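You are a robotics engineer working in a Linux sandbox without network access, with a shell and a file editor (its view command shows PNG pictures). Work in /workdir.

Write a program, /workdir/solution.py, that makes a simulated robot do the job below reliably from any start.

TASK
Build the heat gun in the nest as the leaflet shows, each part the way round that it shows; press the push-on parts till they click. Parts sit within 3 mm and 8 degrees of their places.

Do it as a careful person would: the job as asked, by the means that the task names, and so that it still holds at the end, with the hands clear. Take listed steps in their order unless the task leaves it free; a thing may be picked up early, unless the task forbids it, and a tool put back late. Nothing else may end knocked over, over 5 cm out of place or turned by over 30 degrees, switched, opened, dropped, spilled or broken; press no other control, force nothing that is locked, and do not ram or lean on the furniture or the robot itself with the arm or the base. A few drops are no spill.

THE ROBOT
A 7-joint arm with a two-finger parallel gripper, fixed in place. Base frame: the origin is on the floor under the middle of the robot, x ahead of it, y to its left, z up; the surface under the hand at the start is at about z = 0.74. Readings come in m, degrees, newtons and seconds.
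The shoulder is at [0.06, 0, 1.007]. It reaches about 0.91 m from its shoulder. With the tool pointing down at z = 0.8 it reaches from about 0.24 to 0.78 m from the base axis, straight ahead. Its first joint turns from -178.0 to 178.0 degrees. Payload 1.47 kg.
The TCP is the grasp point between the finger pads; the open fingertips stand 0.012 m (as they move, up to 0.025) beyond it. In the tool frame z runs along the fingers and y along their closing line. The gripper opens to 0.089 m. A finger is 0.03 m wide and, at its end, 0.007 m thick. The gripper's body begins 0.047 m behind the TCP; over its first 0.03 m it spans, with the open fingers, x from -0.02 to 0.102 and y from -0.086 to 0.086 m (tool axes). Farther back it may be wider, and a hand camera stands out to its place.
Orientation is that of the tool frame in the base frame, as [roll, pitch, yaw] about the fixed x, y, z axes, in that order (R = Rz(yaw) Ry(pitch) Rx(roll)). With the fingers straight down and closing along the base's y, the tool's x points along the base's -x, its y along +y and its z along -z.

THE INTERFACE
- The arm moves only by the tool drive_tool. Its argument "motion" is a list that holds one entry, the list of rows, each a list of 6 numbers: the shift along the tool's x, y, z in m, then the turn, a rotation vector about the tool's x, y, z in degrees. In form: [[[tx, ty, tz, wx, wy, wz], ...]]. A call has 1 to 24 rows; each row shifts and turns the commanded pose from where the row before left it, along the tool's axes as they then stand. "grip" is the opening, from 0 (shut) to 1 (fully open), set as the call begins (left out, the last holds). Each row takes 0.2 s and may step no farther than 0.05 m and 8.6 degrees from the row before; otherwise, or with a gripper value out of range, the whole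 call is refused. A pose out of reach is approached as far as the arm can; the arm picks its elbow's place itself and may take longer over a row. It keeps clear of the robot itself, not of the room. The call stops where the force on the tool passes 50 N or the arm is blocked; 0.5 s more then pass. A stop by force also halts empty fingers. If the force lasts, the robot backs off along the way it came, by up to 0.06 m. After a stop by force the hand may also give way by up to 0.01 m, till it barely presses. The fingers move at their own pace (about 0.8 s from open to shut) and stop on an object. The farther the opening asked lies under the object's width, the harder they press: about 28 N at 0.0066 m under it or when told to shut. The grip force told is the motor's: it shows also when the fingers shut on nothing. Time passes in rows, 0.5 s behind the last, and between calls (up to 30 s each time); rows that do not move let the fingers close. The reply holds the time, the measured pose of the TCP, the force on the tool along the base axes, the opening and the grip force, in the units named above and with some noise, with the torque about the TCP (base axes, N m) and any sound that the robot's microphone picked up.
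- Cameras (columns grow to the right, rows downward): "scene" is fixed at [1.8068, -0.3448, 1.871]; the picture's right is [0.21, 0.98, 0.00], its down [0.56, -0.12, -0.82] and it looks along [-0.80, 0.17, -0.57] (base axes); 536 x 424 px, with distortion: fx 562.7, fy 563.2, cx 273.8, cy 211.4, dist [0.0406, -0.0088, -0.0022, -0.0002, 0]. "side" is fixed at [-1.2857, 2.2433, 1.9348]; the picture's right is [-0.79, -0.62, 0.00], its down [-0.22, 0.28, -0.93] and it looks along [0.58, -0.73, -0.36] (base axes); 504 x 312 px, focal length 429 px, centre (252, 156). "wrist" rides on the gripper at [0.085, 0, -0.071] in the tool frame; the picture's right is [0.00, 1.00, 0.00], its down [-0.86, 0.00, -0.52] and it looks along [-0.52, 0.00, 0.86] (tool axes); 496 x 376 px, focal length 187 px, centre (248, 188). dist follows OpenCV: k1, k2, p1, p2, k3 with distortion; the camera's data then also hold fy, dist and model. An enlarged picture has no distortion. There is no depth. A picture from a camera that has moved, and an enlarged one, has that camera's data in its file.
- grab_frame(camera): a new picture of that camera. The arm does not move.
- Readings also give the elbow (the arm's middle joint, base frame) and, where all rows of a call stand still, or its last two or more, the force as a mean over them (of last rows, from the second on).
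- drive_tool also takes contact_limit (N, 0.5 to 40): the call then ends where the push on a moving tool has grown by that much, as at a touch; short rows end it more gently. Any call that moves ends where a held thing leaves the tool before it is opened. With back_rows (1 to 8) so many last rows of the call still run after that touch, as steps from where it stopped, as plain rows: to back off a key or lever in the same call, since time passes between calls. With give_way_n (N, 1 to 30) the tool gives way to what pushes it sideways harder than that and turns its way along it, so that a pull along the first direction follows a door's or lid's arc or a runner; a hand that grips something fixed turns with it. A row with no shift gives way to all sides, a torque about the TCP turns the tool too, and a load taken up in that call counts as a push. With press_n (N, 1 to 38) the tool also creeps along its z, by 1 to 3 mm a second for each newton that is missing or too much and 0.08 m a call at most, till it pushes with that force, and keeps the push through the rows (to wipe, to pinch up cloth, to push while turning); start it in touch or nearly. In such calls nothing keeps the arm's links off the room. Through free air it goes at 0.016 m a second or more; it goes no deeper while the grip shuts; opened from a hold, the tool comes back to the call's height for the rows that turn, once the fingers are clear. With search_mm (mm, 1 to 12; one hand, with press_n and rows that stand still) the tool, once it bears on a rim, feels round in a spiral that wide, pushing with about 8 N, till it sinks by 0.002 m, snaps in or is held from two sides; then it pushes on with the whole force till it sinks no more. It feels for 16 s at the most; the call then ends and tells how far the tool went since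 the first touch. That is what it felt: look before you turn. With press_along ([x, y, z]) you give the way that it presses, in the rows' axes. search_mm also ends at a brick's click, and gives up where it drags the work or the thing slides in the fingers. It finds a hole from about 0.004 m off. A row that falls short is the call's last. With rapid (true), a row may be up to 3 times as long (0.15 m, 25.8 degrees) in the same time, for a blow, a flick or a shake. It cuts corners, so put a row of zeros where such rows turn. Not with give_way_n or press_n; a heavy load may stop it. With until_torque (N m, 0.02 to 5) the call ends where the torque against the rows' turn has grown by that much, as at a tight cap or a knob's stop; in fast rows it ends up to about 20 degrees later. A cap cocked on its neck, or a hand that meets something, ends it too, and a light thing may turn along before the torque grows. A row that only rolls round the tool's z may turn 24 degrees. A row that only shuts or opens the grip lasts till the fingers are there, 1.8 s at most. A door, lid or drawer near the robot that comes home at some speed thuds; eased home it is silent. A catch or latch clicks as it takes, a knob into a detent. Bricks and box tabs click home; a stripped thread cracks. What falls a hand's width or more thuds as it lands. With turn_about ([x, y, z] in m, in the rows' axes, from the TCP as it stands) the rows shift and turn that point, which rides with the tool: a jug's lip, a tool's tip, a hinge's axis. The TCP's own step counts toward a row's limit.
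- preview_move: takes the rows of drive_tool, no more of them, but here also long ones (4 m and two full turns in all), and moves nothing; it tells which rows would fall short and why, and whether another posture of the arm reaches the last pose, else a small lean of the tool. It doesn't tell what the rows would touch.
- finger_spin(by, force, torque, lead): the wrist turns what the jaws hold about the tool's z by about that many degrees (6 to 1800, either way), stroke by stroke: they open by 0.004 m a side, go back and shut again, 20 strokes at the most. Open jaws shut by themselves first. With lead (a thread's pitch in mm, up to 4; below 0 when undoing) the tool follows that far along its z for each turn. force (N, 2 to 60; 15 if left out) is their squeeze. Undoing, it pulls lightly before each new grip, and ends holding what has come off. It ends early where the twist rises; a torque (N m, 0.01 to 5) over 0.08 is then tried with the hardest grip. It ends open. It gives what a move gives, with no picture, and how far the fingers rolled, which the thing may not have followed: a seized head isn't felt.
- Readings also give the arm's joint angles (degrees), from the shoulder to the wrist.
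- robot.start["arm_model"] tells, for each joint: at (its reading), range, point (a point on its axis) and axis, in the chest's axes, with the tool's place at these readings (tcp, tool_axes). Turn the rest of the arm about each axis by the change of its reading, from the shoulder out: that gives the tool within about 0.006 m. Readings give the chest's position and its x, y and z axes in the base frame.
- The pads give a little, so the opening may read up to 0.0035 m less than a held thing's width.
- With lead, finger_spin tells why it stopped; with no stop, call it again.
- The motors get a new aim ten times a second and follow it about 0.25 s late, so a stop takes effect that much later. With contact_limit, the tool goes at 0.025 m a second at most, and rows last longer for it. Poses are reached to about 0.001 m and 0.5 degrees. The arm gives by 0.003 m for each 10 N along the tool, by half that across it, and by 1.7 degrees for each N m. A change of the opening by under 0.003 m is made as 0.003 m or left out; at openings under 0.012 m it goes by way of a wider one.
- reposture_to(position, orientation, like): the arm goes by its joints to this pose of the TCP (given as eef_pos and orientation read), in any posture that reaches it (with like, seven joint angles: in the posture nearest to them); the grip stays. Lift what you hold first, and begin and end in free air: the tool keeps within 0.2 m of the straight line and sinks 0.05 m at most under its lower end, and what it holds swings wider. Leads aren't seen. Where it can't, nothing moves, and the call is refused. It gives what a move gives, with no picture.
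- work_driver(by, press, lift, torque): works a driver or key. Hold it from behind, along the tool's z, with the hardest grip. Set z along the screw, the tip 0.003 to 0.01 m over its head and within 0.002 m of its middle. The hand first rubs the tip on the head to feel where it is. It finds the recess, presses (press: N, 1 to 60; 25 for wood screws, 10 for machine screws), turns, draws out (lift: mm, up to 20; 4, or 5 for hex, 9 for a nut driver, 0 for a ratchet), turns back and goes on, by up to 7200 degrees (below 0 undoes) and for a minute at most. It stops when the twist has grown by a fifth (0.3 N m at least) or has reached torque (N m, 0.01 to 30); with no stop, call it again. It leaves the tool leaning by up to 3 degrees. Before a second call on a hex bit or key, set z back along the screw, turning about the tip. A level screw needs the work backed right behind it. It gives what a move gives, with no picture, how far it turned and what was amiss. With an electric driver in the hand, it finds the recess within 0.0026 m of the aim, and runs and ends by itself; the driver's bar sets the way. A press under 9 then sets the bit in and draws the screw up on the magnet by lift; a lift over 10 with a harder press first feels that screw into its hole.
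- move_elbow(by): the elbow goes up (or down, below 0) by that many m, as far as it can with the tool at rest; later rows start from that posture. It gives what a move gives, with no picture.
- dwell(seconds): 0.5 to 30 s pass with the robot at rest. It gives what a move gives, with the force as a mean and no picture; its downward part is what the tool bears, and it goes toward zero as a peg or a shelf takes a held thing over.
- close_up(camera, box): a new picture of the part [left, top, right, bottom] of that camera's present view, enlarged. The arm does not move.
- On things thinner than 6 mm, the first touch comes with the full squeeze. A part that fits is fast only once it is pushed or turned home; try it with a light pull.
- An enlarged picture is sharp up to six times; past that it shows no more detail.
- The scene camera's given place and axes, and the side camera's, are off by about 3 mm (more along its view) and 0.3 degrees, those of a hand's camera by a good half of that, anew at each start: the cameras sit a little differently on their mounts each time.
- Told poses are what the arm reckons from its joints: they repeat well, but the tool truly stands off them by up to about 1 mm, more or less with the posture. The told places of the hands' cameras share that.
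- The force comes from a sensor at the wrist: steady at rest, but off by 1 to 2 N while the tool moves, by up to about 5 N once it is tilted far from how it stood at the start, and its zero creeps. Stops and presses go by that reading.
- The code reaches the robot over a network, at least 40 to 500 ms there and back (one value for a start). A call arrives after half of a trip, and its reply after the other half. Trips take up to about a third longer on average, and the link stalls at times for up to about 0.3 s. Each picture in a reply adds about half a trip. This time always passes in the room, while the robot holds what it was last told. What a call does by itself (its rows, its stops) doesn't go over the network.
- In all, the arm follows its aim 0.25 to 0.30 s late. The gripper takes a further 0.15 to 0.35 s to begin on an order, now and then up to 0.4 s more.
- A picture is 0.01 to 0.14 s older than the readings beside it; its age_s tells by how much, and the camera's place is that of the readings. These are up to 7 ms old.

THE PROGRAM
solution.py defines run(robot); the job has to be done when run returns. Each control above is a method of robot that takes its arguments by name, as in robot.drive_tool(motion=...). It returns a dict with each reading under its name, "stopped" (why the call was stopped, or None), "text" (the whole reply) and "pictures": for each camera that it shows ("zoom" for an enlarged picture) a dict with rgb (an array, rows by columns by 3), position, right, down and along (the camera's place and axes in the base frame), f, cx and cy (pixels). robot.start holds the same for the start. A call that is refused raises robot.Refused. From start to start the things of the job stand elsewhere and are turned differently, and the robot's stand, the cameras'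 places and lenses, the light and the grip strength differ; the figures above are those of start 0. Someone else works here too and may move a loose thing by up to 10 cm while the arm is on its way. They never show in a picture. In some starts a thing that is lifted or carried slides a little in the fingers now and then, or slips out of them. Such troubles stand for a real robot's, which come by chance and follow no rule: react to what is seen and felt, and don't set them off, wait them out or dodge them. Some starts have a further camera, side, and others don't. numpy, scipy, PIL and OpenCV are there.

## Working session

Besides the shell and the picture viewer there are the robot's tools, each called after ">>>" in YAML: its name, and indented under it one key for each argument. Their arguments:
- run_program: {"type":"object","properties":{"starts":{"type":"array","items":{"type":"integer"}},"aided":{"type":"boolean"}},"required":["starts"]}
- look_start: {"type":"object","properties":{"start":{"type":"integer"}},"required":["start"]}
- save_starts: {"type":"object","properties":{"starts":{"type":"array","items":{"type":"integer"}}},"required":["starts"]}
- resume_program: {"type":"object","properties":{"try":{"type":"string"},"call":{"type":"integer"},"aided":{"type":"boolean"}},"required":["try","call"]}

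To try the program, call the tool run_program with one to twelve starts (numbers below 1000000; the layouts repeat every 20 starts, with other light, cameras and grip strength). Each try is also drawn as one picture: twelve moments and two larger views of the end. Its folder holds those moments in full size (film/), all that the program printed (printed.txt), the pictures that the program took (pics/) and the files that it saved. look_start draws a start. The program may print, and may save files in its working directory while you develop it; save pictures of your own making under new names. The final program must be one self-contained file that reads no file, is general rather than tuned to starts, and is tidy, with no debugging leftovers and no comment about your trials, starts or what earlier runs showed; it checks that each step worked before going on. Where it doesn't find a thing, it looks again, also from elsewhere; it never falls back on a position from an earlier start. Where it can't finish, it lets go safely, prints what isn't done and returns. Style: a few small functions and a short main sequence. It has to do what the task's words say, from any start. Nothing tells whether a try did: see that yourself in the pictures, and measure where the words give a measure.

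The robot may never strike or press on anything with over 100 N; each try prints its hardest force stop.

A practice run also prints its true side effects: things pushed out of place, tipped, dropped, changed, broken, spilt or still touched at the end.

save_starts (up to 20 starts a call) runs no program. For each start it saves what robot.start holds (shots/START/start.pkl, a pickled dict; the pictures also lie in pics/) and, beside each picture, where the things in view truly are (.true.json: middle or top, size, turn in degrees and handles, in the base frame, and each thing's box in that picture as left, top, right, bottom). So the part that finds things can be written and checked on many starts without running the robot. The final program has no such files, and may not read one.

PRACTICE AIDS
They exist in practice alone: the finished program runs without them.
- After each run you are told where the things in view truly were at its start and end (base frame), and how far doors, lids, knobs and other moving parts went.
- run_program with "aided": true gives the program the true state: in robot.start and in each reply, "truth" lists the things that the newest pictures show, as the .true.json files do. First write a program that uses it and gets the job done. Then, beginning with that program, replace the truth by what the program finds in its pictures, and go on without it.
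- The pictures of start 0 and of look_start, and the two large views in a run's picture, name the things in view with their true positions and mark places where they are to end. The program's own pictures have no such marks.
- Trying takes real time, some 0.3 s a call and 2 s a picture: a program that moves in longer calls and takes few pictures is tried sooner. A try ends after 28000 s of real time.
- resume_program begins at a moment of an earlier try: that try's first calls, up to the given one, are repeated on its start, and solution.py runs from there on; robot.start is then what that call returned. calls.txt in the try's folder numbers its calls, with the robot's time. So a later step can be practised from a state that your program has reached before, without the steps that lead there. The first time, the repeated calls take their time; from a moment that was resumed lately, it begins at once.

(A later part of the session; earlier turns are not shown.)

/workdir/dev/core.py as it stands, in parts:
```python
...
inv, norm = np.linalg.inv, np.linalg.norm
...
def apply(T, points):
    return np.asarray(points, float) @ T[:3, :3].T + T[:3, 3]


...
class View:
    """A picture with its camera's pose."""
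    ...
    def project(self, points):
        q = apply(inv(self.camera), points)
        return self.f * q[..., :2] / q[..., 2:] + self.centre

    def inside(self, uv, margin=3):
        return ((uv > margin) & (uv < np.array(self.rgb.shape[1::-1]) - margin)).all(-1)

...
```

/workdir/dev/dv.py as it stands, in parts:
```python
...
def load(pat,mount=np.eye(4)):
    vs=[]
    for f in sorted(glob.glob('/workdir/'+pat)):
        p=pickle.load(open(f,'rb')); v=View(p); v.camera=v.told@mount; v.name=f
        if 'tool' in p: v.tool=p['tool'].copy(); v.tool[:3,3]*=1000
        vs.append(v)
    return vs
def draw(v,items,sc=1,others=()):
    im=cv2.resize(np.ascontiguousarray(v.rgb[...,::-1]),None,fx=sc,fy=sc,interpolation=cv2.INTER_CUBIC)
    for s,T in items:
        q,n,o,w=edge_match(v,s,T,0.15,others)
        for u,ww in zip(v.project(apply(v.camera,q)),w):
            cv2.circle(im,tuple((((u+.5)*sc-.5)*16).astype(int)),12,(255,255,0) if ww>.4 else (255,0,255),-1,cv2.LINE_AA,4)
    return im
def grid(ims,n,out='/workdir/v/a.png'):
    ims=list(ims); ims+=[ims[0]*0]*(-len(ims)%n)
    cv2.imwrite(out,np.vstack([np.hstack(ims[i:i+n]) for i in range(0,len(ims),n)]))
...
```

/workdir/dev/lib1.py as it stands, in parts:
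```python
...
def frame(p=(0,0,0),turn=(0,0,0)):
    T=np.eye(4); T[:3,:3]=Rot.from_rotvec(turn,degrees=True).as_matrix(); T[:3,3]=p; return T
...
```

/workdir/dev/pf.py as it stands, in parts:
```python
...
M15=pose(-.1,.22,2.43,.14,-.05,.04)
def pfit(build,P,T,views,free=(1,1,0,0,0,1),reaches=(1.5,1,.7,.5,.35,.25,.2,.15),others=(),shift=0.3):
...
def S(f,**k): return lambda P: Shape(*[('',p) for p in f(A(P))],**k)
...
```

>>> run_program:
  starts: [0,2,5,13,19,6]

```text
start 0: the program ran to its end; ended at 37 s after 50 calls; force stops 0; side effects: none; picture: runs/011_start0/film.png
truly, at the start (base frame, m): lower housing half middle [0.522, -0.114, 0.758], turned 105.0 degrees; air grille middle [0.54, -0.386, 0.774], turned 5.0 degrees; vane ring middle [0.543, -0.43, 0.774], turned 2.0 degrees; heater cartridge middle [0.605, -0.365, 0.772], turned -2.0 degrees; fan motor middle [0.318, -0.278, 0.767], turned 133.0 degrees; ceramic cutout middle [0.484, 0.225, 0.754], turned 78.0 degrees; trigger switch middle [0.374, 0.495, 0.754], turned -2.0 degrees; speed board middle [0.299, 0.216, 0.754], turned 143.0 degrees; block capacitor middle [0.276, 0.432, 0.754], turned -7.0 degrees; mains inlet middle [0.441, 0.203, 0.755], turned 95.0 degrees; trigger middle [0.284, 0.05, 0.751], turned 57.0 degrees; fan wheel middle [0.318, -0.189, 0.748], turned -149.0 degrees; upper housing half middle [0.538, 0.389, 0.759], turned 109.0 degrees; heat shield middle [0.536, -0.319, 0.778], turned -86.0 degrees; spot nozzle middle [0.446, -0.515, 0.755], turned -49.0 degrees; grip pad middle [0.399, -0.367, 0.745], turned -49.0 degrees
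truly, at the end (base frame, m): lower housing half middle [0.522, -0.114, 0.758], turned 105.0 degrees; air grille middle [0.54, -0.386, 0.774], turned 5.0 degrees; vane ring middle [0.543, -0.43, 0.774], turned 2.0 degrees; heater cartridge middle [0.605, -0.365, 0.772], turned -2.0 degrees; fan motor middle [0.318, -0.278, 0.767], turned 133.0 degrees; ceramic cutout middle [0.484, 0.225, 0.754], turned 78.0 degrees; trigger switch middle [0.374, 0.495, 0.754], turned -2.0 degrees; speed board middle [0.299, 0.216, 0.754], turned 143.0 degrees; block capacitor middle [0.276, 0.432, 0.754], turned -7.0 degrees; mains inlet middle [0.441, 0.203, 0.755], turned 95.0 degrees; trigger middle [0.284, 0.05, 0.751], turned 57.0 degrees; fan wheel middle [0.318, -0.189, 0.748], turned -149.0 degrees; upper housing half middle [0.538, 0.389, 0.759], turned 109.0 degrees; heat shield middle [0.536, -0.319, 0.778], turned -86.0 degrees; spot nozzle middle [0.446, -0.515, 0.755], turned -49.0 degrees; grip pad middle [0.399, -0.367, 0.745], turned -49.0 degrees

start 2: the program ran to its end; ended at 29 s after 50 calls; force stops 0; side effects: none; picture: runs/011_start2/film.png
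truly, at the start (base frame, m): lower housing half middle [0.448, 0.148, 0.758], turned -52.0 degrees; air grille middle [0.738, 0.126, 0.774], turned 42.0 degrees; vane ring middle [0.766, 0.093, 0.774], turned 39.0 degrees; heater cartridge middle [0.778, 0.182, 0.772], turned 35.0 degrees; fan motor middle [0.648, -0.076, 0.767], turned 134.0 degrees; ceramic cutout middle [0.195, 0.253, 0.754], turned -149.0 degrees; trigger switch middle [0.146, 0.287, 0.754], turned 171.0 degrees; speed board middle [0.064, 0.495, 0.754], turned -160.0 degrees; block capacitor middle [0.138, 0.413, 0.754], turned 83.0 degrees; mains inlet middle [0.337, 0.558, 0.755], turned 140.0 degrees; trigger middle [-0.025, 0.527, 0.751], turned 13.0 degrees; fan wheel middle [0.747, -0.027, 0.748], turned 98.0 degrees; upper housing half middle [0.215, 0.723, 0.759], turned 69.0 degrees; heat shield middle [0.695, 0.178, 0.778], turned -49.0 degrees; spot nozzle middle [0.588, 0.048, 0.755], turned -43.0 degrees; grip pad middle [0.614, -0.012, 0.745], turned 133.0 degrees
truly, at the end (base frame, m): lower housing half middle [0.448, 0.148, 0.758], turned -52.0 degrees; air grille middle [0.738, 0.126, 0.774], turned 42.0 degrees; vane ring middle [0.766, 0.093, 0.774], turned 39.0 degrees; heater cartridge middle [0.778, 0.182, 0.772], turned 35.0 degrees; fan motor middle [0.648, -0.076, 0.767], turned 134.0 degrees; ceramic cutout middle [0.195, 0.253, 0.754], turned -149.0 degrees; trigger switch middle [0.146, 0.287, 0.754], turned 171.0 degrees; speed board middle [0.064, 0.495, 0.754], turned -160.0 degrees; block capacitor middle [0.138, 0.413, 0.754], turned 83.0 degrees; mains inlet middle [0.337, 0.558, 0.755], turned 140.0 degrees; trigger middle [-0.025, 0.527, 0.751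], turned 13.0 degrees; fan wheel middle [0.747, -0.027, 0.748], turned 98.0 degrees; upper housing half middle [0.215, 0.723, 0.759], turned 69.0 degrees; heat shield middle [0.695, 0.178, 0.778], turned -49.0 degrees; spot nozzle middle [0.588, 0.048, 0.755], turned -43.0 degrees; grip pad middle [0.614, -0.012, 0.745], turned 133.0 degrees

start 5: the program ran to its end; ended at 38 s after 50 calls; force stops 0; side effects: none; picture: runs/011_start5/film.png
truly, at the start (base frame, m): lower housing half middle [0.456, 0.225, 0.758], turned -45.0 degrees; air grille middle [0.699, 0.168, 0.774], turned 45.0 degrees; vane ring middle [0.729, 0.136, 0.774], turned 42.0 degrees; heater cartridge middle [0.735, 0.225, 0.772], turned 38.0 degrees; fan motor middle [0.58, 0.45, 0.767], turned 173.0 degrees; ceramic cutout middle [0.209, 0.572, 0.754], turned 36.0 degrees; trigger switch middle [0.112, 0.462, 0.754], turned 113.0 degrees; speed board middle [0.193, 0.489, 0.754], turned -73.0 degrees; block capacitor middle [0.276, 0.551, 0.754], turned -47.0 degrees; mains inlet middle [0.256, 0.279, 0.755], turned 103.0 degrees; trigger middle [0.153, 0.381, 0.751], turned 156.0 degrees; fan wheel middle [0.841, 0.124, 0.748], turned -6.0 degrees; upper housing half middle [0.126, 0.684, 0.759], turned -54.0 degrees; heat shield middle [0.653, 0.217, 0.778], turned -46.0 degrees; spot nozzle middle [0.766, 0.404, 0.755], turned 145.0 degrees; grip pad middle [0.565, -0.014, 0.745], turned 82.0 degrees
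truly, at the end (base frame, m): lower housing half middle [0.456, 0.225, 0.758], turned -45.0 degrees; air grille middle [0.699, 0.168, 0.774], turned 45.0 degrees; vane ring middle [0.729, 0.136, 0.774], turned 42.0 degrees; heater cartridge middle [0.735, 0.225, 0.772], turned 38.0 degrees; fan motor middle [0.58, 0.45, 0.767], turned 173.0 degrees; ceramic cutout middle [0.209, 0.572, 0.754], turned 36.0 degrees; trigger switch middle [0.112, 0.462, 0.754], turned 113.0 degrees; speed board middle [0.193, 0.489, 0.754], turned -73.0 degrees; block capacitor middle [0.276, 0.551, 0.754], turned -47.0 degrees; mains inlet middle [0.256, 0.279, 0.755], turned 103.0 degrees; trigger middle [0.153, 0.381, 0.751], turned 156.0 degrees; fan wheel middle [0.841, 0.124, 0.748], turned -6.0 degrees; upper housing half middle [0.126, 0.684, 0.759], turned -54.0 degrees; heat shield middle [0.653, 0.217, 0.778], turned -46.0 degrees; spot nozzle middle [0.766, 0.404, 0.755], turned 145.0 degrees; grip pad middle [0.565, -0.014, 0.745], turned 82.0 degrees

start 13: the program ran to its end; ended at 30 s after 50 calls; force stops 0; side effects: none; picture: runs/011_start13/film.png
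truly, at the start (base frame, m): lower housing half middle [0.441, -0.157, 0.758], turned -86.0 degrees; air grille middle [0.658, -0.349, 0.774], turned -4.0 degrees; vane ring middle [0.654, -0.392, 0.774], turned -7.0 degrees; heater cartridge middle [0.725, -0.338, 0.772], turned -11.0 degrees; fan motor middle [0.415, -0.45, 0.767], turned 169.0 degrees; ceramic cutout middle [0.369, 0.243, 0.754], turned -55.0 degrees; trigger switch middle [0.48, 0.225, 0.754], turned -125.0 degrees; speed board middle [0.509, 0.287, 0.754], turned -75.0 degrees; block capacitor middle [0.524, 0.356, 0.754], turned 115.0 degrees; mains inlet middle [0.438, 0.476, 0.755], turned -36.0 degrees; trigger middle [0.316, 0.142, 0.751], turned -66.0 degrees; fan wheel middle [0.518, -0.329, 0.748], turned 0.0 degrees; upper housing half middle [0.687, 0.431, 0.759], turned 83.0 degrees; heat shield middle [0.664, -0.282, 0.778], turned -95.0 degrees; spot nozzle middle [0.655, -0.149, 0.755], turned 120.0 degrees; grip pad middle [0.422, -0.312, 0.745], turned 3.0 degrees
truly, at the end (base frame, m): lower housing half middle [0.441, -0.157, 0.758], turned -86.0 degrees; air grille middle [0.658, -0.349, 0.774], turned -4.0 degrees; vane ring middle [0.654, -0.392, 0.774], turned -7.0 degrees; heater cartridge middle [0.725, -0.338, 0.772], turned -11.0 degrees; fan motor middle [0.415, -0.45, 0.767], turned 169.0 degrees; ceramic cutout middle [0.369, 0.243, 0.754], turned -55.0 degrees; trigger switch middle [0.48, 0.225, 0.754], turned -125.0 degrees; speed board middle [0.509, 0.287, 0.754], turned -75.0 degrees; block capacitor middle [0.524, 0.356, 0.754], turned 115.0 degrees; mains inlet middle [0.438, 0.476, 0.755], turned -36.0 degrees; trigger middle [0.316, 0.142, 0.751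], turned -66.0 degrees; fan wheel middle [0.518, -0.329, 0.748], turned 0.0 degrees; upper housing half middle [0.687, 0.431, 0.759], turned 83.0 degrees; heat shield middle [0.664, -0.282, 0.778], turned -95.0 degrees; spot nozzle middle [0.655, -0.149, 0.755], turned 120.0 degrees; grip pad middle [0.422, -0.312, 0.745], turned 3.0 degrees

start 19: the program ran to its end; ended at 25 s after 50 calls; force stops 0; side effects: none; picture: runs/011_start19/film.png
truly, at the start (base frame, m): lower housing half middle [0.467, -0.098, 0.758], turned -91.0 degrees; air grille middle [0.648, -0.291, 0.774], turned 1.0 degrees; vane ring middle [0.648, -0.335, 0.774], turned -2.0 degrees; heater cartridge middle [0.714, -0.274, 0.772], turned -5.0 degrees; fan motor middle [0.847, -0.172, 0.767], turned -49.0 degrees; ceramic cutout middle [0.448, 0.299, 0.754], turned -7.0 degrees; trigger switch middle [0.418, 0.456, 0.754], turned -24.0 degrees; speed board middle [0.705, 0.24, 0.754], turned -116.0 degrees; block capacitor middle [0.495, 0.436, 0.754], turned 41.0 degrees; mains inlet middle [0.618, 0.273, 0.755], turned -164.0 degrees; trigger middle [0.507, 0.328, 0.751], turned -131.0 degrees; fan wheel middle [0.668, -0.054, 0.748], turned -136.0 degrees; upper housing half middle [0.714, 0.484, 0.759], turned 96.0 degrees; heat shield middle [0.648, -0.224, 0.778], turned -90.0 degrees; spot nozzle middle [0.546, -0.343, 0.755], turned 133.0 degrees; grip pad middle [0.425, -0.302, 0.745], turned -111.0 degrees
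truly, at the end (base frame, m): lower housing half middle [0.467, -0.098, 0.758], turned -91.0 degrees; air grille middle [0.648, -0.291, 0.774], turned 1.0 degrees; vane ring middle [0.648, -0.335, 0.774], turned -2.0 degrees; heater cartridge middle [0.714, -0.274, 0.772], turned -5.0 degrees; fan motor middle [0.847, -0.172, 0.767], turned -49.0 degrees; ceramic cutout middle [0.448, 0.299, 0.754], turned -7.0 degrees; trigger switch middle [0.418, 0.456, 0.754], turned -24.0 degrees; speed board middle [0.705, 0.24, 0.754], turned -116.0 degrees; block capacitor middle [0.495, 0.436, 0.754], turned 41.0 degrees; mains inlet middle [0.618, 0.273, 0.755], turned -164.0 degrees; trigger middle [0.507, 0.328, 0.751], turned -131.0 degrees; fan wheel middle [0.668, -0.054, 0.748], turned -136.0 degrees; upper housing half middle [0.714, 0.484, 0.759], turned 96.0 degrees; heat shield middle [0.648, -0.224, 0.778], turned -90.0 degrees; spot nozzle middle [0.546, -0.343, 0.755], turned 133.0 degrees; grip pad middle [0.425, -0.302, 0.745], turned -111.0 degrees

start 6: the program ran to its end; ended at 33 s after 50 calls; force stops 0; side effects: none; picture: runs/011_start6/film.png
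truly, at the start (base frame, m): lower housing half middle [0.432, -0.264, 0.758], turned -90.0 degrees; air grille middle [0.602, -0.417, 0.774], turned -7.0 degrees; vane ring middle [0.595, -0.46, 0.774], turned -11.0 degrees; heater cartridge middle [0.67, -0.411, 0.772], turned -14.0 degrees; fan motor middle [0.385, -0.399, 0.767], turned 14.0 degrees; ceramic cutout middle [0.332, 0.237, 0.754], turned 76.0 degrees; trigger switch middle [0.489, 0.13, 0.754], turned 32.0 degrees; speed board middle [0.456, 0.19, 0.754], turned 149.0 degrees; block capacitor middle [0.529, 0.113, 0.754], turned 104.0 degrees; mains inlet middle [0.662, 0.035, 0.755], turned -26.0 degrees; trigger middle [0.482, 0.47, 0.751], turned -4.0 degrees; fan wheel middle [0.645, -0.569, 0.748], turned 159.0 degrees; upper housing half middle [0.661, 0.314, 0.759], turned -43.0 degrees; heat shield middle [0.613, -0.351, 0.778], turned -98.0 degrees; spot nozzle middle [0.469, -0.603, 0.755], turned -140.0 degrees; grip pad middle [0.478, -0.442, 0.745], turned -91.0 degrees
truly, at the end (base frame, m): lower housing half middle [0.432, -0.264, 0.758], turned -90.0 degrees; air grille middle [0.602, -0.417, 0.774], turned -7.0 degrees; vane ring middle [0.595, -0.46, 0.774], turned -11.0 degrees; heater cartridge middle [0.67, -0.411, 0.772], turned -14.0 degrees; fan motor middle [0.385, -0.399, 0.767], turned 14.0 degrees; ceramic cutout middle [0.332, 0.237, 0.754], turned 76.0 degrees; trigger switch middle [0.489, 0.13, 0.754], turned 32.0 degrees; speed board middle [0.456, 0.19, 0.754], turned 149.0 degrees; block capacitor middle [0.529, 0.113, 0.754], turned 104.0 degrees; mains inlet middle [0.662, 0.035, 0.755], turned -26.0 degrees; trigger middle [0.482, 0.47, 0.751],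 turned -4.0 degrees; fan wheel middle [0.645, -0.569, 0.748], turned 159.0 degrees; upper housing half middle [0.661, 0.314, 0.759], turned -43.0 degrees; heat shield middle [0.613, -0.351, 0.778], turned -98.0 degrees; spot nozzle middle [0.469, -0.603, 0.755], turned -140.0 degrees; grip pad middle [0.478, -0.442, 0.745], turned -91.0 degrees
```

```bash
cd /workdir/dev && cat > t8.py <<'E'
from dv import *
ims=[]
for s in (0,2,5,13,19,6):
    res=2.6; X,Y=np.meshgrid(1050-np.arange(480)*res,950-np.arange(660)*res,indexing='ij'); P=np.stack([X,Y,0*X+740],-1)
    out=np.zeros(X.shape+(3,),'uint8'); best=np.full(X.shape,1e9)
    for v in load(f'sv/{s}/t_*.pkl'):
        uv=v.project(P).astype('float32'); d=np.where(v.inside(uv,0)&(apply(inv(v.camera),P)[...,2]>0),norm((uv-[248,188])/[248,188],axis=2),2e9); m=d<best; best[m]=d[m]
        out[m]=cv2.remap(cv2.blur(v.rgb[...,::-1],(2,2)),uv,None,cv2.INTER_LINEAR)[m]
    ims.append(out)
grid(ims,3)
E
python t8.py
```

```text
(no output)
```

View /workdir/v/a.png

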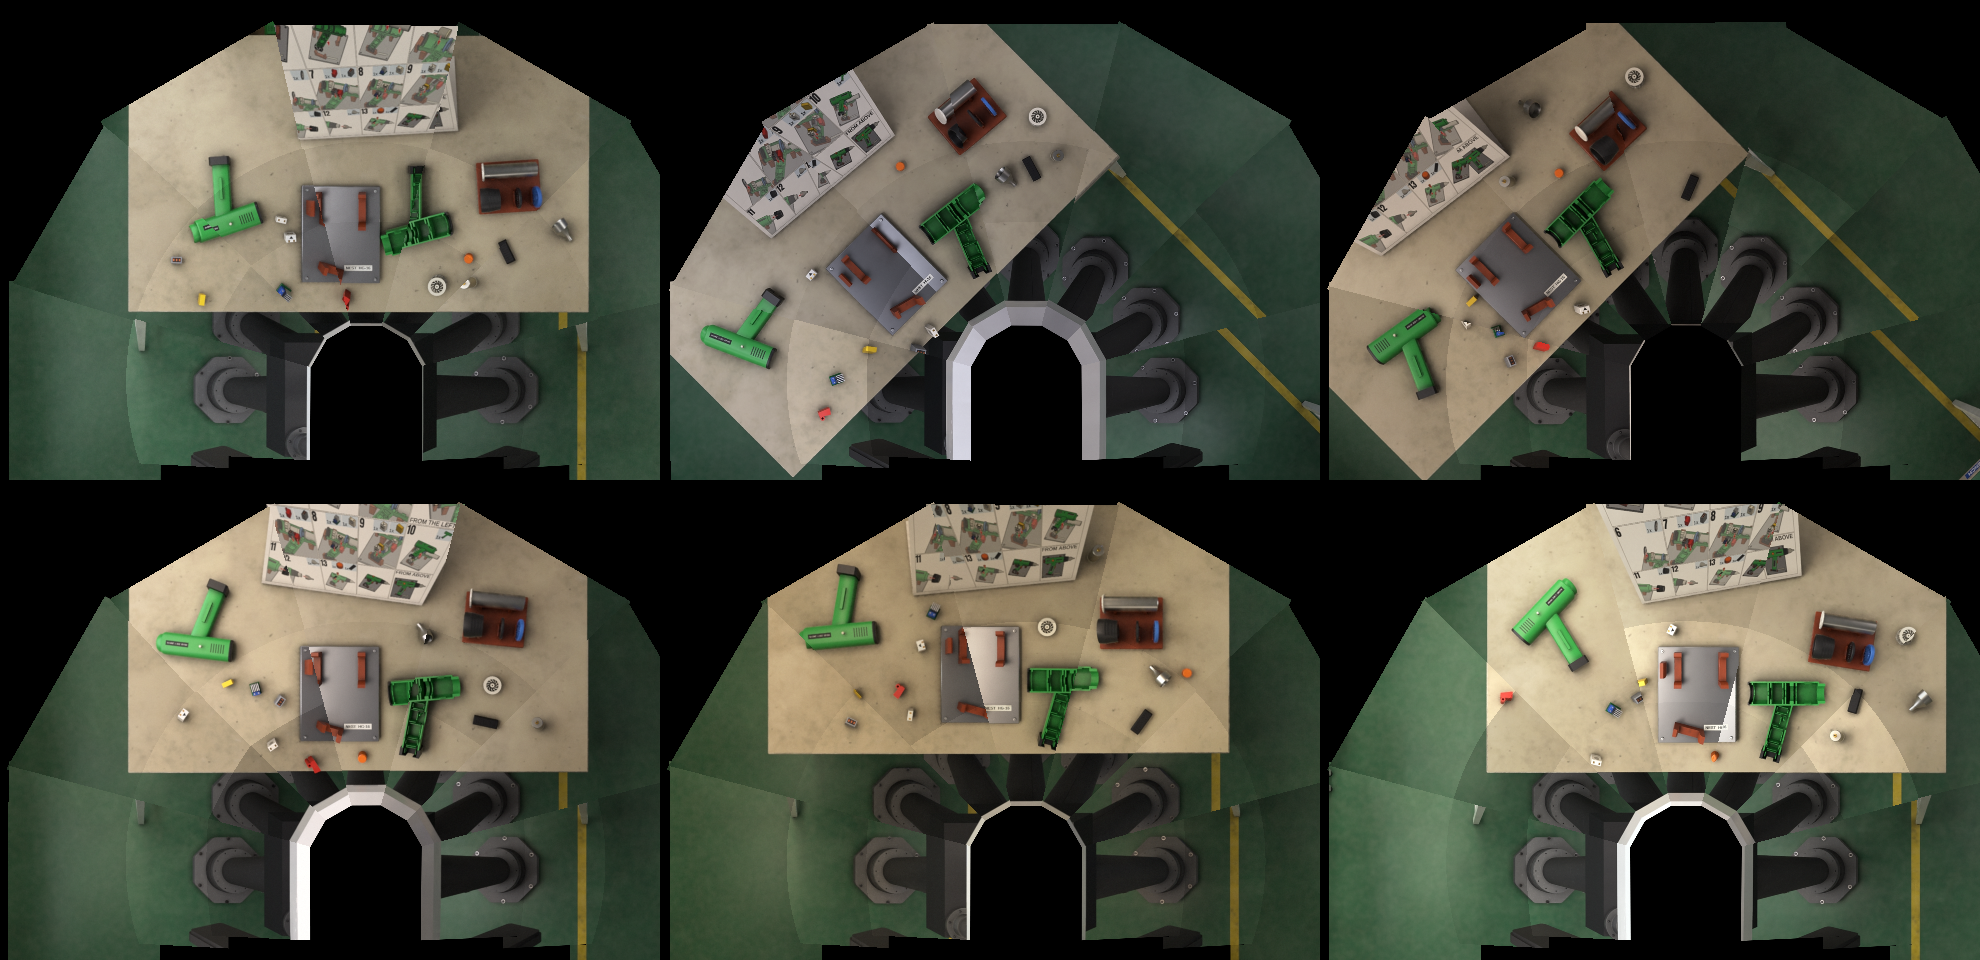

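```bash
cd /workdir/dev && cat > t8.py <<'E'
from dv import *
ims=[]
def chroma(rgb):
    L=np.log(cv2.GaussianBlur(rgb.astype('float32'),(0,0),1)+4); return np.stack([L[...,0]-L[...,1],L[...,2]-L[...,1]],-1),L[...,1]
names=['fan_motor','spot_nozzle','ceramic_cutout','mains_inlet','fan_wheel','trigger_switch','grip_pad','speed_board']
for s in (0,2,5,13,19,6):
    p=pickle.load(open(f'/workdir/shots/{s}/start.pkl','rb'))['pictures']['wrist']
    r1=[];r2=[]
    for n in names:
        v=load(f'sv/{s}/z_{n}.pkl')
        if not v: r1.append(np.zeros((160,160,3),'uint8')); r2.append(r1[-1]); continue
        v=v[0]; c,L=chroma(v.rgb); m=np.median(c.reshape(-1,2),0); print(m,end=' ')
        d=norm(c-m,axis=2)
        cr=lambda a:cv2.resize(a[78:298,138:358],(160,160),interpolation=cv2.INTER_AREA)
        r1.append(cr(v.rgb[...,::-1])); r2.append(cr(cv2.applyColorMap(np.clip(d/0.2*255,0,255).astype('uint8'),cv2.COLORMAP_JET)))
    print()
    ims+=[np.hstack(r1+[r2[i] for i in (0,1,2,4)])]
grid(ims,1)
E
python t8.py
```

```text
[ 0.07 -0.15] [ 0.08 -0.18] [ 0.07 -0.17] [ 0.07 -0.16] [ 0.07 -0.17] [ 0.08 -0.16] [ 0.07 -0.16] [ 0.07 -0.17] 
[ 0.08 -0.12] [ 0.07 -0.11] [ 0.03 -0.11] [ 0.06 -0.1 ] [ 0.08 -0.11] [ 0.01 -0.11] [ 0.08 -0.11] [ 0.07 -0.11] 
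[ 0.12 -0.19] [ 0.13 -0.19] [ 0.12 -0.21] [ 0.11 -0.21] [ 0.12 -0.2 ] [ 0.13 -0.2 ] [ 0.12 -0.2 ] [ 0.12 -0.18] 
[ 0.11 -0.19] [ 0.11 -0.2 ] [ 0.11 -0.2 ] [ 0.11 -0.2 ] [ 0.11 -0.2 ] [ 0.11 -0.19] [ 0.1 -0.2] [ 0.11 -0.2 ] 
[ 0.13 -0.26] [ 0.13 -0.27] [ 0.15 -0.29] [ 0.14 -0.29] [ 0.13 -0.27] [ 0.15 -0.3 ] [ 0.12 -0.27] [ 0.14 -0.28] 
[ 0.09 -0.19] [ 0.1 -0.2] [ 0.09 -0.21] [ 0.09 -0.19] [ 0.09 -0.19] [ 0.09 -0.21] [ 0.1 -0.2] [ 0.09 -0.21] 
```

View /workdir/v/a.png

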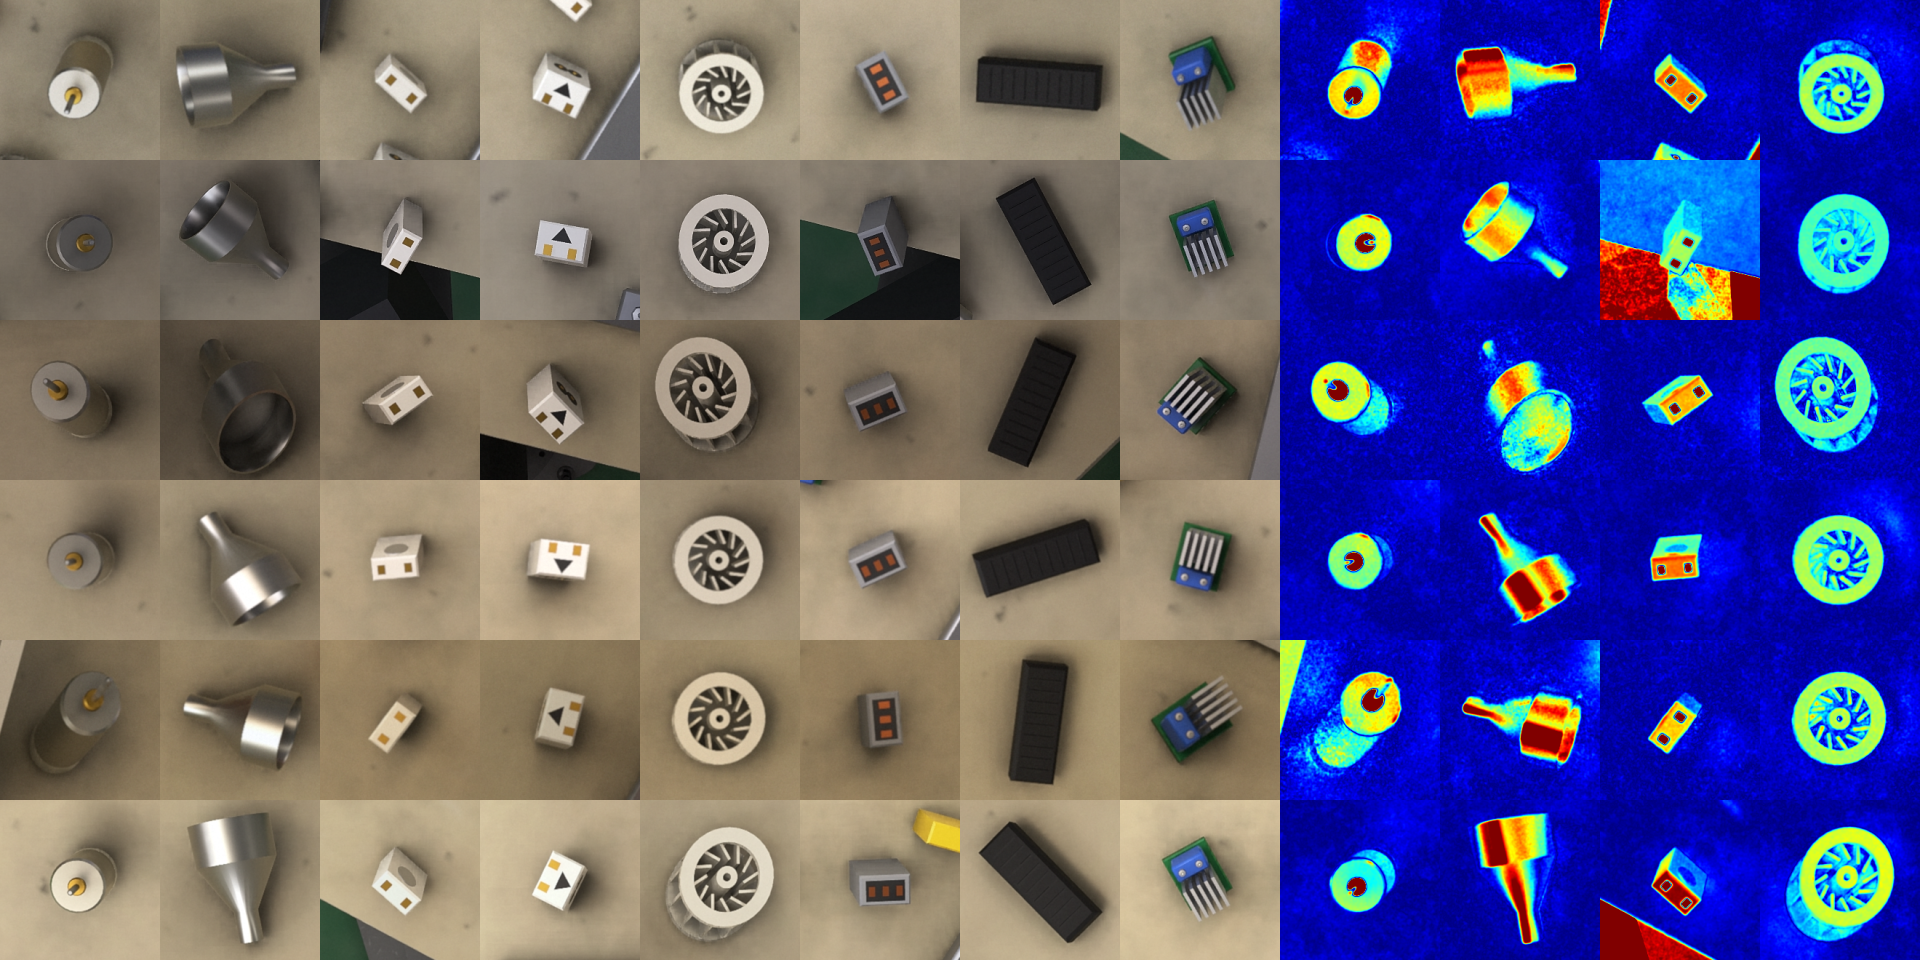

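```bash
mkdir -p /workdir/src && cd /workdir/src && cat > a_geometry.py <<'E'
"""Builds the heat gun in its nest, step by step as the leaflet shows.

Things are found by fitting solid models to the edges in the wrist camera's pictures.
Lengths are in mm and angles in degrees; poses are 4x4 matrices in the base frame.
"""
import cv2
import numpy as np
from scipy.spatial import ConvexHull
from scipy.spatial.transform import Rotation

inv, norm = np.linalg.inv, np.linalg.norm
X, Y, Z = np.eye(3)


# ---------------------------------------------------------------- geometry

def pose(x=0, y=0, z=0, rx=0, ry=0, rz=0):
    """A pose from a shift and a rotation vector."""
    T = np.eye(4)
    T[:3, :3] = Rotation.from_rotvec([rx, ry, rz], degrees=True).as_matrix()
    T[:3, 3] = x, y, z
    return T


def unpose(T):
    return np.r_[T[:3, 3], Rotation.from_matrix(T[:3, :3]).as_rotvec(degrees=True)]


def apply(T, points):
    return np.asarray(points, float) @ T[:3, :3].T + T[:3, 3]


def unit(v):
    return v / (norm(v, axis=-1, keepdims=True) + 1e-12)


def angle(a, b):
    return np.degrees(np.arctan2(norm(np.cross(a, b)), a @ b))


def bearing(v):
    return np.degrees(np.arctan2(v[1], v[0]))


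def wrap(degrees):
    return (degrees + 180) % 360 - 180


def swing(a, b):
    """The least rotation that takes direction a to direction b."""
    axis = np.cross(a, b)
    return pose(0, 0, 0, *unit(axis if norm(axis) > 1e-6 else np.cross(a, [1, 2, 3])) * angle(a, b))


def about(point, T):
    """The motion T, made about a point instead of the origin."""
    return pose(*point) @ T @ pose(*-point)


def grid(xs, ys, zs=(0,)):
    return np.stack(np.meshgrid(xs, ys, zs, indexing="ij"), -1).reshape(-1, 3).astype(float)


def box(x0, x1, y0, y1, z0, z1, bevel=0):
    """Corners of a box whose top edges are bevelled."""
    top = grid((x0 + bevel, x1 - bevel), (y0 + bevel, y1 - bevel), (z1,))
    return np.r_[grid((x0, x1), (y0, y1), (z0, z1 - bevel)), top]


def prism(outline, z0, z1):
    return np.array([(x, y, z) for x, y in outline for z in (z0, z1)], float)


def bar(section, x0, x1):
    return np.array([(x, y, z) for y, z in section for x in (x0, x1)], float)


def lathe(*profile, sides=32):
    """Points of a round solid about z, from (radius, z) pairs."""
    a = np.linspace(0, 2 * np.pi, sides, endpoint=False)
    return np.concatenate([np.c_[r * np.cos(a), r * np.sin(a), 0 * a + z] for r, z in profile])


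def placed(T, *solids):
    return [apply(T, solid) for solid in solids]


def paired(*solids):
    """The solids and their mirror images across y = 0."""
    return [solid * [1, side, 1] for solid in solids for side in (1, -1)]


def hull_planes(hull):
    return np.unique(hull.equations.round(5), axis=0)


def hull_edges(hull, step):
    """Points along a hull's edges, each with the edge's direction and the normals of its two faces."""
    n, edges = hull.equations[:, :3], []
    for i, k in np.argwhere(hull.neighbors > np.arange(len(n))[:, None]):
        j = hull.neighbors[i, k]
        if n[i] @ n[j] < 0.9999:
            a, b = hull.points[np.delete(hull.simplices[i], k)]
            count = max(1, int(norm(b - a) / step))
            edges += [(a + (b - a) * (m + 0.5) / count, unit(b - a), n[i], n[j]) for m in range(count)]
    return edges


class Shape:
    """A union of convex solids. Those given as `bulk` fill space, but their edges are not looked for."""

    def __init__(self, *solids, bulk=(), step=1.5):
        self.solids = [*solids, *bulk]
        hulls = [ConvexHull(points) for points in self.solids]
        self.faces = [hull_planes(hull) for hull in hulls]
        self.first = np.cumsum([0] + [len(p) for p in self.faces[:-1]])
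        self.planes = np.concatenate(self.faces).astype(np.float32)
        self.edges = np.array([e for hull in hulls[:len(solids)] for e in hull_edges(hull, step)])
        self.corners = np.concatenate(self.solids)
        self.centre = np.average([s.mean(0) for s in self.solids], 0, [hull.volume for hull in hulls])
        self.radius = norm(self.corners - self.centre, axis=1).max()

    def hides(self, points, eye):
        """Which points this shape hides from the eye."""
        rays = unit(eye - points)
        hidden = norm(np.cross(self.centre - points, rays), axis=1) < self.radius
        gap = points[hidden].astype(np.float32) @ self.planes[:, :3].T + self.planes[:, 3] + 0.03
        rate = rays[hidden].astype(np.float32) @ self.planes[:, :3].T + 1e-9
        if len(gap):
            enter = np.maximum.reduceat(np.where(rate < 0, -gap / rate, 0), self.first, axis=1)
            leave = np.minimum.reduceat(np.where(rate > 0, -gap / rate, 1e9), self.first, axis=1)
            hidden[hidden] = (enter < leave).any(axis=1)
        return hidden

    def outline(self, eye, most=1200):
        """Points and directions of the silhouettes and creases that show from the eye."""
        p, t, n1, n2 = self.edges.transpose(1, 0, 2)
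        ray = unit(eye - p)
        a, b = (ray * n1).sum(1) > 0, (ray * n2).sum(1) > 0
        sharp = (n1 * n2).sum(1) < 0.87
        keep = np.flatnonzero(((a != b) | (a & sharp)) & (np.abs((ray * t).sum(1)) < 0.95))
        keep = keep[::len(keep) // most + 1]
        keep = keep[~self.hides(p[keep], eye)]
        return p[keep], t[keep]
E
cd ../dev && cat > t9.py <<'E'
from pf import *
ims=[]
def go(vs,f,P,T,show=(0,),step=1.5,**k):
    s,T=pfit(S(f,step=step),P,T,vs,**k); ims.extend(draw(vs[i],[(s,T)]) for i in show); return s,T
L=lambda p:load(p,M15)
_,R=go(L('ph15/heater_cartridge_?.pkl')+L('ph15/vane_ring_?.pkl')+L('ph15/heat_shield_?.pkl'),lambda p:[box(-p.a,p.a,-p.b,p.b,0,p.h,p.c)],dict(a=80,b=64.5,h=6,c=1.5),pose(579,-314,740,rz=-79)@pose(0,-1.5),show=(1,2),reaches=(3,2,1,.5,.3,.2,.15))
for n,f,P,T in [('heater_cartridge',lambda p:[lathe((p.r-.8,0),(p.r,.8),(p.r,p.a-.8),(p.r-.8,p.a)),lathe((p.r2,p.a),(p.r2,p.h))],dict(r=22,a=3.5,r2=17.5,h=128),pose(616,-305.8,772,rz=-79)@pose(ry=90)@pose(z=-64)),
 ('heat_shield',lambda p:[lathe((p.r,0),(p.r,p.a),(p.r2,p.h)),lathe((p.ri,-.05),(p.ri,1)),lathe((p.rj,p.h-1),(p.rj,p.h+.05))],dict(r=28.7,a=17,r2=24.5,h=44,ri=26.2,rj=18.3),pose(542,-268.8,778,rz=-79)@pose(ry=90)@pose(z=-22)),
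 ('vane_ring',lambda p:[lathe((p.r-1,-p.h),(p.r,1-p.h),(p.r,p.h-1),(p.r-1,p.h)),lathe((p.ri,-p.h-.05),(p.ri,p.h+.05)),lathe((p.rj,-p.h-.1),(p.rj,p.h+.1))],dict(r=25,h=4,ri=20,rj=10),pose(563,-377.8,774,rz=-79)@pose(ry=90)),
 ('air_grille',lambda p:[lathe((p.r-1,-p.h),(p.r,1-p.h),(p.r,p.h-1),(p.r-1,p.h)),lathe((p.ri,-p.h-.05),(p.ri,p.h+.05))],dict(r=25,h=3,ri=20),pose(555,-334.8,774,rz=-79)@pose(ry=90))]:
    s,T=go(L(f'ph15/{n}_?.pkl'),f,P,T,free=(1,)*6,show=(),reaches=(3,2,1.5,1,.7,.5,.3,.2,.15)); U=inv(R)@T; print(n,U[:3,3],U[:3,2])
go(L('ph15/knob_?.pkl'),lambda p:[lathe((p.r,0),(p.r,p.h-p.b),(p.r-p.b,p.h))],dict(r=11,h=14,b=1),pose(343,-327,740),free=(1,1,0,0,0,0),show=(0,2),reaches=(3,2,1.5,1,.7,.5,.3,.2,.15))
vs=load('sv/0/w_0.pkl')+load('sv/0/w_30.pkl')+load('sv/0/w_-30.pkl')
go(vs,lambda p:[apply(pose(ry=p.t),box(0,2,-p.w,p.w,p.a,p.h))],dict(t=29,w=210,a=0,h=300),pose(722,-29,740,rz=3),step=6,show=(0,1),reaches=(10,10,8,8,6,6,4,4,3,3,2,2,1,1),shift=1)
grid(ims,3)
E
python t9.py
```

```text
[ 577.61 -314.23  740.      0.      0.    -79.33] 0.58 a=80.40 b=64.71 h=4.45 c=-0.01
[ 604.35 -242.31  771.76   62.25   72.87  -60.04] 0.71 r=21.48 a=4.03 r2=17.43 h=127.72
heater_cartridge [-65.73  39.6   31.76] [1. 0. 0.]
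[ 537.92 -246.71  777.86   61.54   73.48  -60.88] 0.78 r=28.70 a=17.50 r2=24.49 h=43.94 ri=26.21 rj=18.34
heat_shield [-73.71 -26.5   37.86] [1. 0. 0.]
[ 562.85 -377.26  774.09   61.62   73.91  -61.16] 0.64 r=25.09 h=4.01 ri=20.47 rj=10.30
vane_ring [ 59.21 -26.17  34.09] [ 1. -0. -0.]
[ 554.73 -334.37  774.21   60.2    72.86  -61.83] 0.57 r=24.80 h=3.04 ri=18.69
air_grille [ 15.55 -26.21  34.21] [1.   0.   0.03]
[ 342.63 -326.9   740.      0.      0.      0.  ] 0.71 r=11.08 h=12.78 b=-0.00
[711.59 -30.4  740.    -0.     0.     2.63] 0.44 t=24.28 w=211.43 a=-4.16 h=300.00
```

View /workdir/v/a.png

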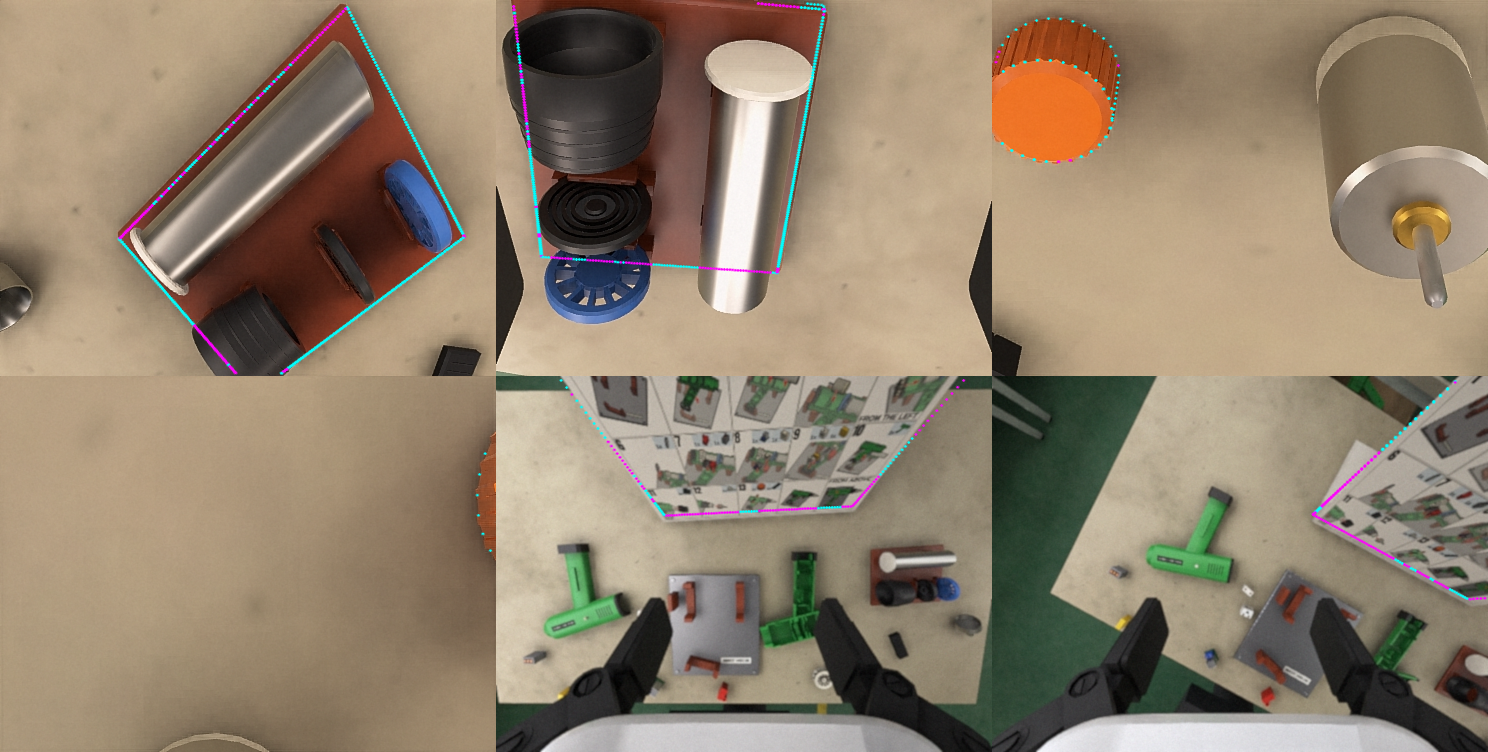

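```bash
cd /workdir/dev && cat > t9.py <<'E'
from pf import *
ims=[]
def go(vs,f,P,T,show=(0,),step=1.5,**k):
    s,T=pfit(S(f,step=step),P,T,vs,**k); ims.extend(draw(vs[i],[(s,T)],1.3) for i in show); return s,T
vs=load('sv/0/w_0.pkl')+load('sv/0/w_30.pkl')+load('sv/0/w_-30.pkl')+load('sv/0/t_0_0.76.pkl')+load('sv/0/t_30_0.76.pkl')+load('sv/0/t_-30_0.76.pkl')+[View(pickle.load(open('/workdir/shots/0/start.pkl','rb'))['pictures'][c]) for c in ('side',)]
go(vs,lambda p:[apply(pose(ry=p.t),box(0,2,-p.w,p.w,0,p.h))],dict(t=29,w=212,h=330),pose(692,-30,740,rz=3),step=6,show=(1,3,4,5),reaches=(6,6,4,4,3,3,2,2,1,1),shift=1)
ims.append(cv2.resize(cv2.imread('/workdir/shots/5/pics/000_scene.png'),ims[0].shape[1::-1]))
ims.append(cv2.resize(load('runs/010_start0/side0.pkl')[0].rgb[...,::-1],ims[0].shape[1::-1]))
grid(ims,3)
E
python t9.py
```

```text
[699.53 -31.06 740.    -0.     0.     3.02] 0.7 t=31.09 w=213.33 h=342.75
```

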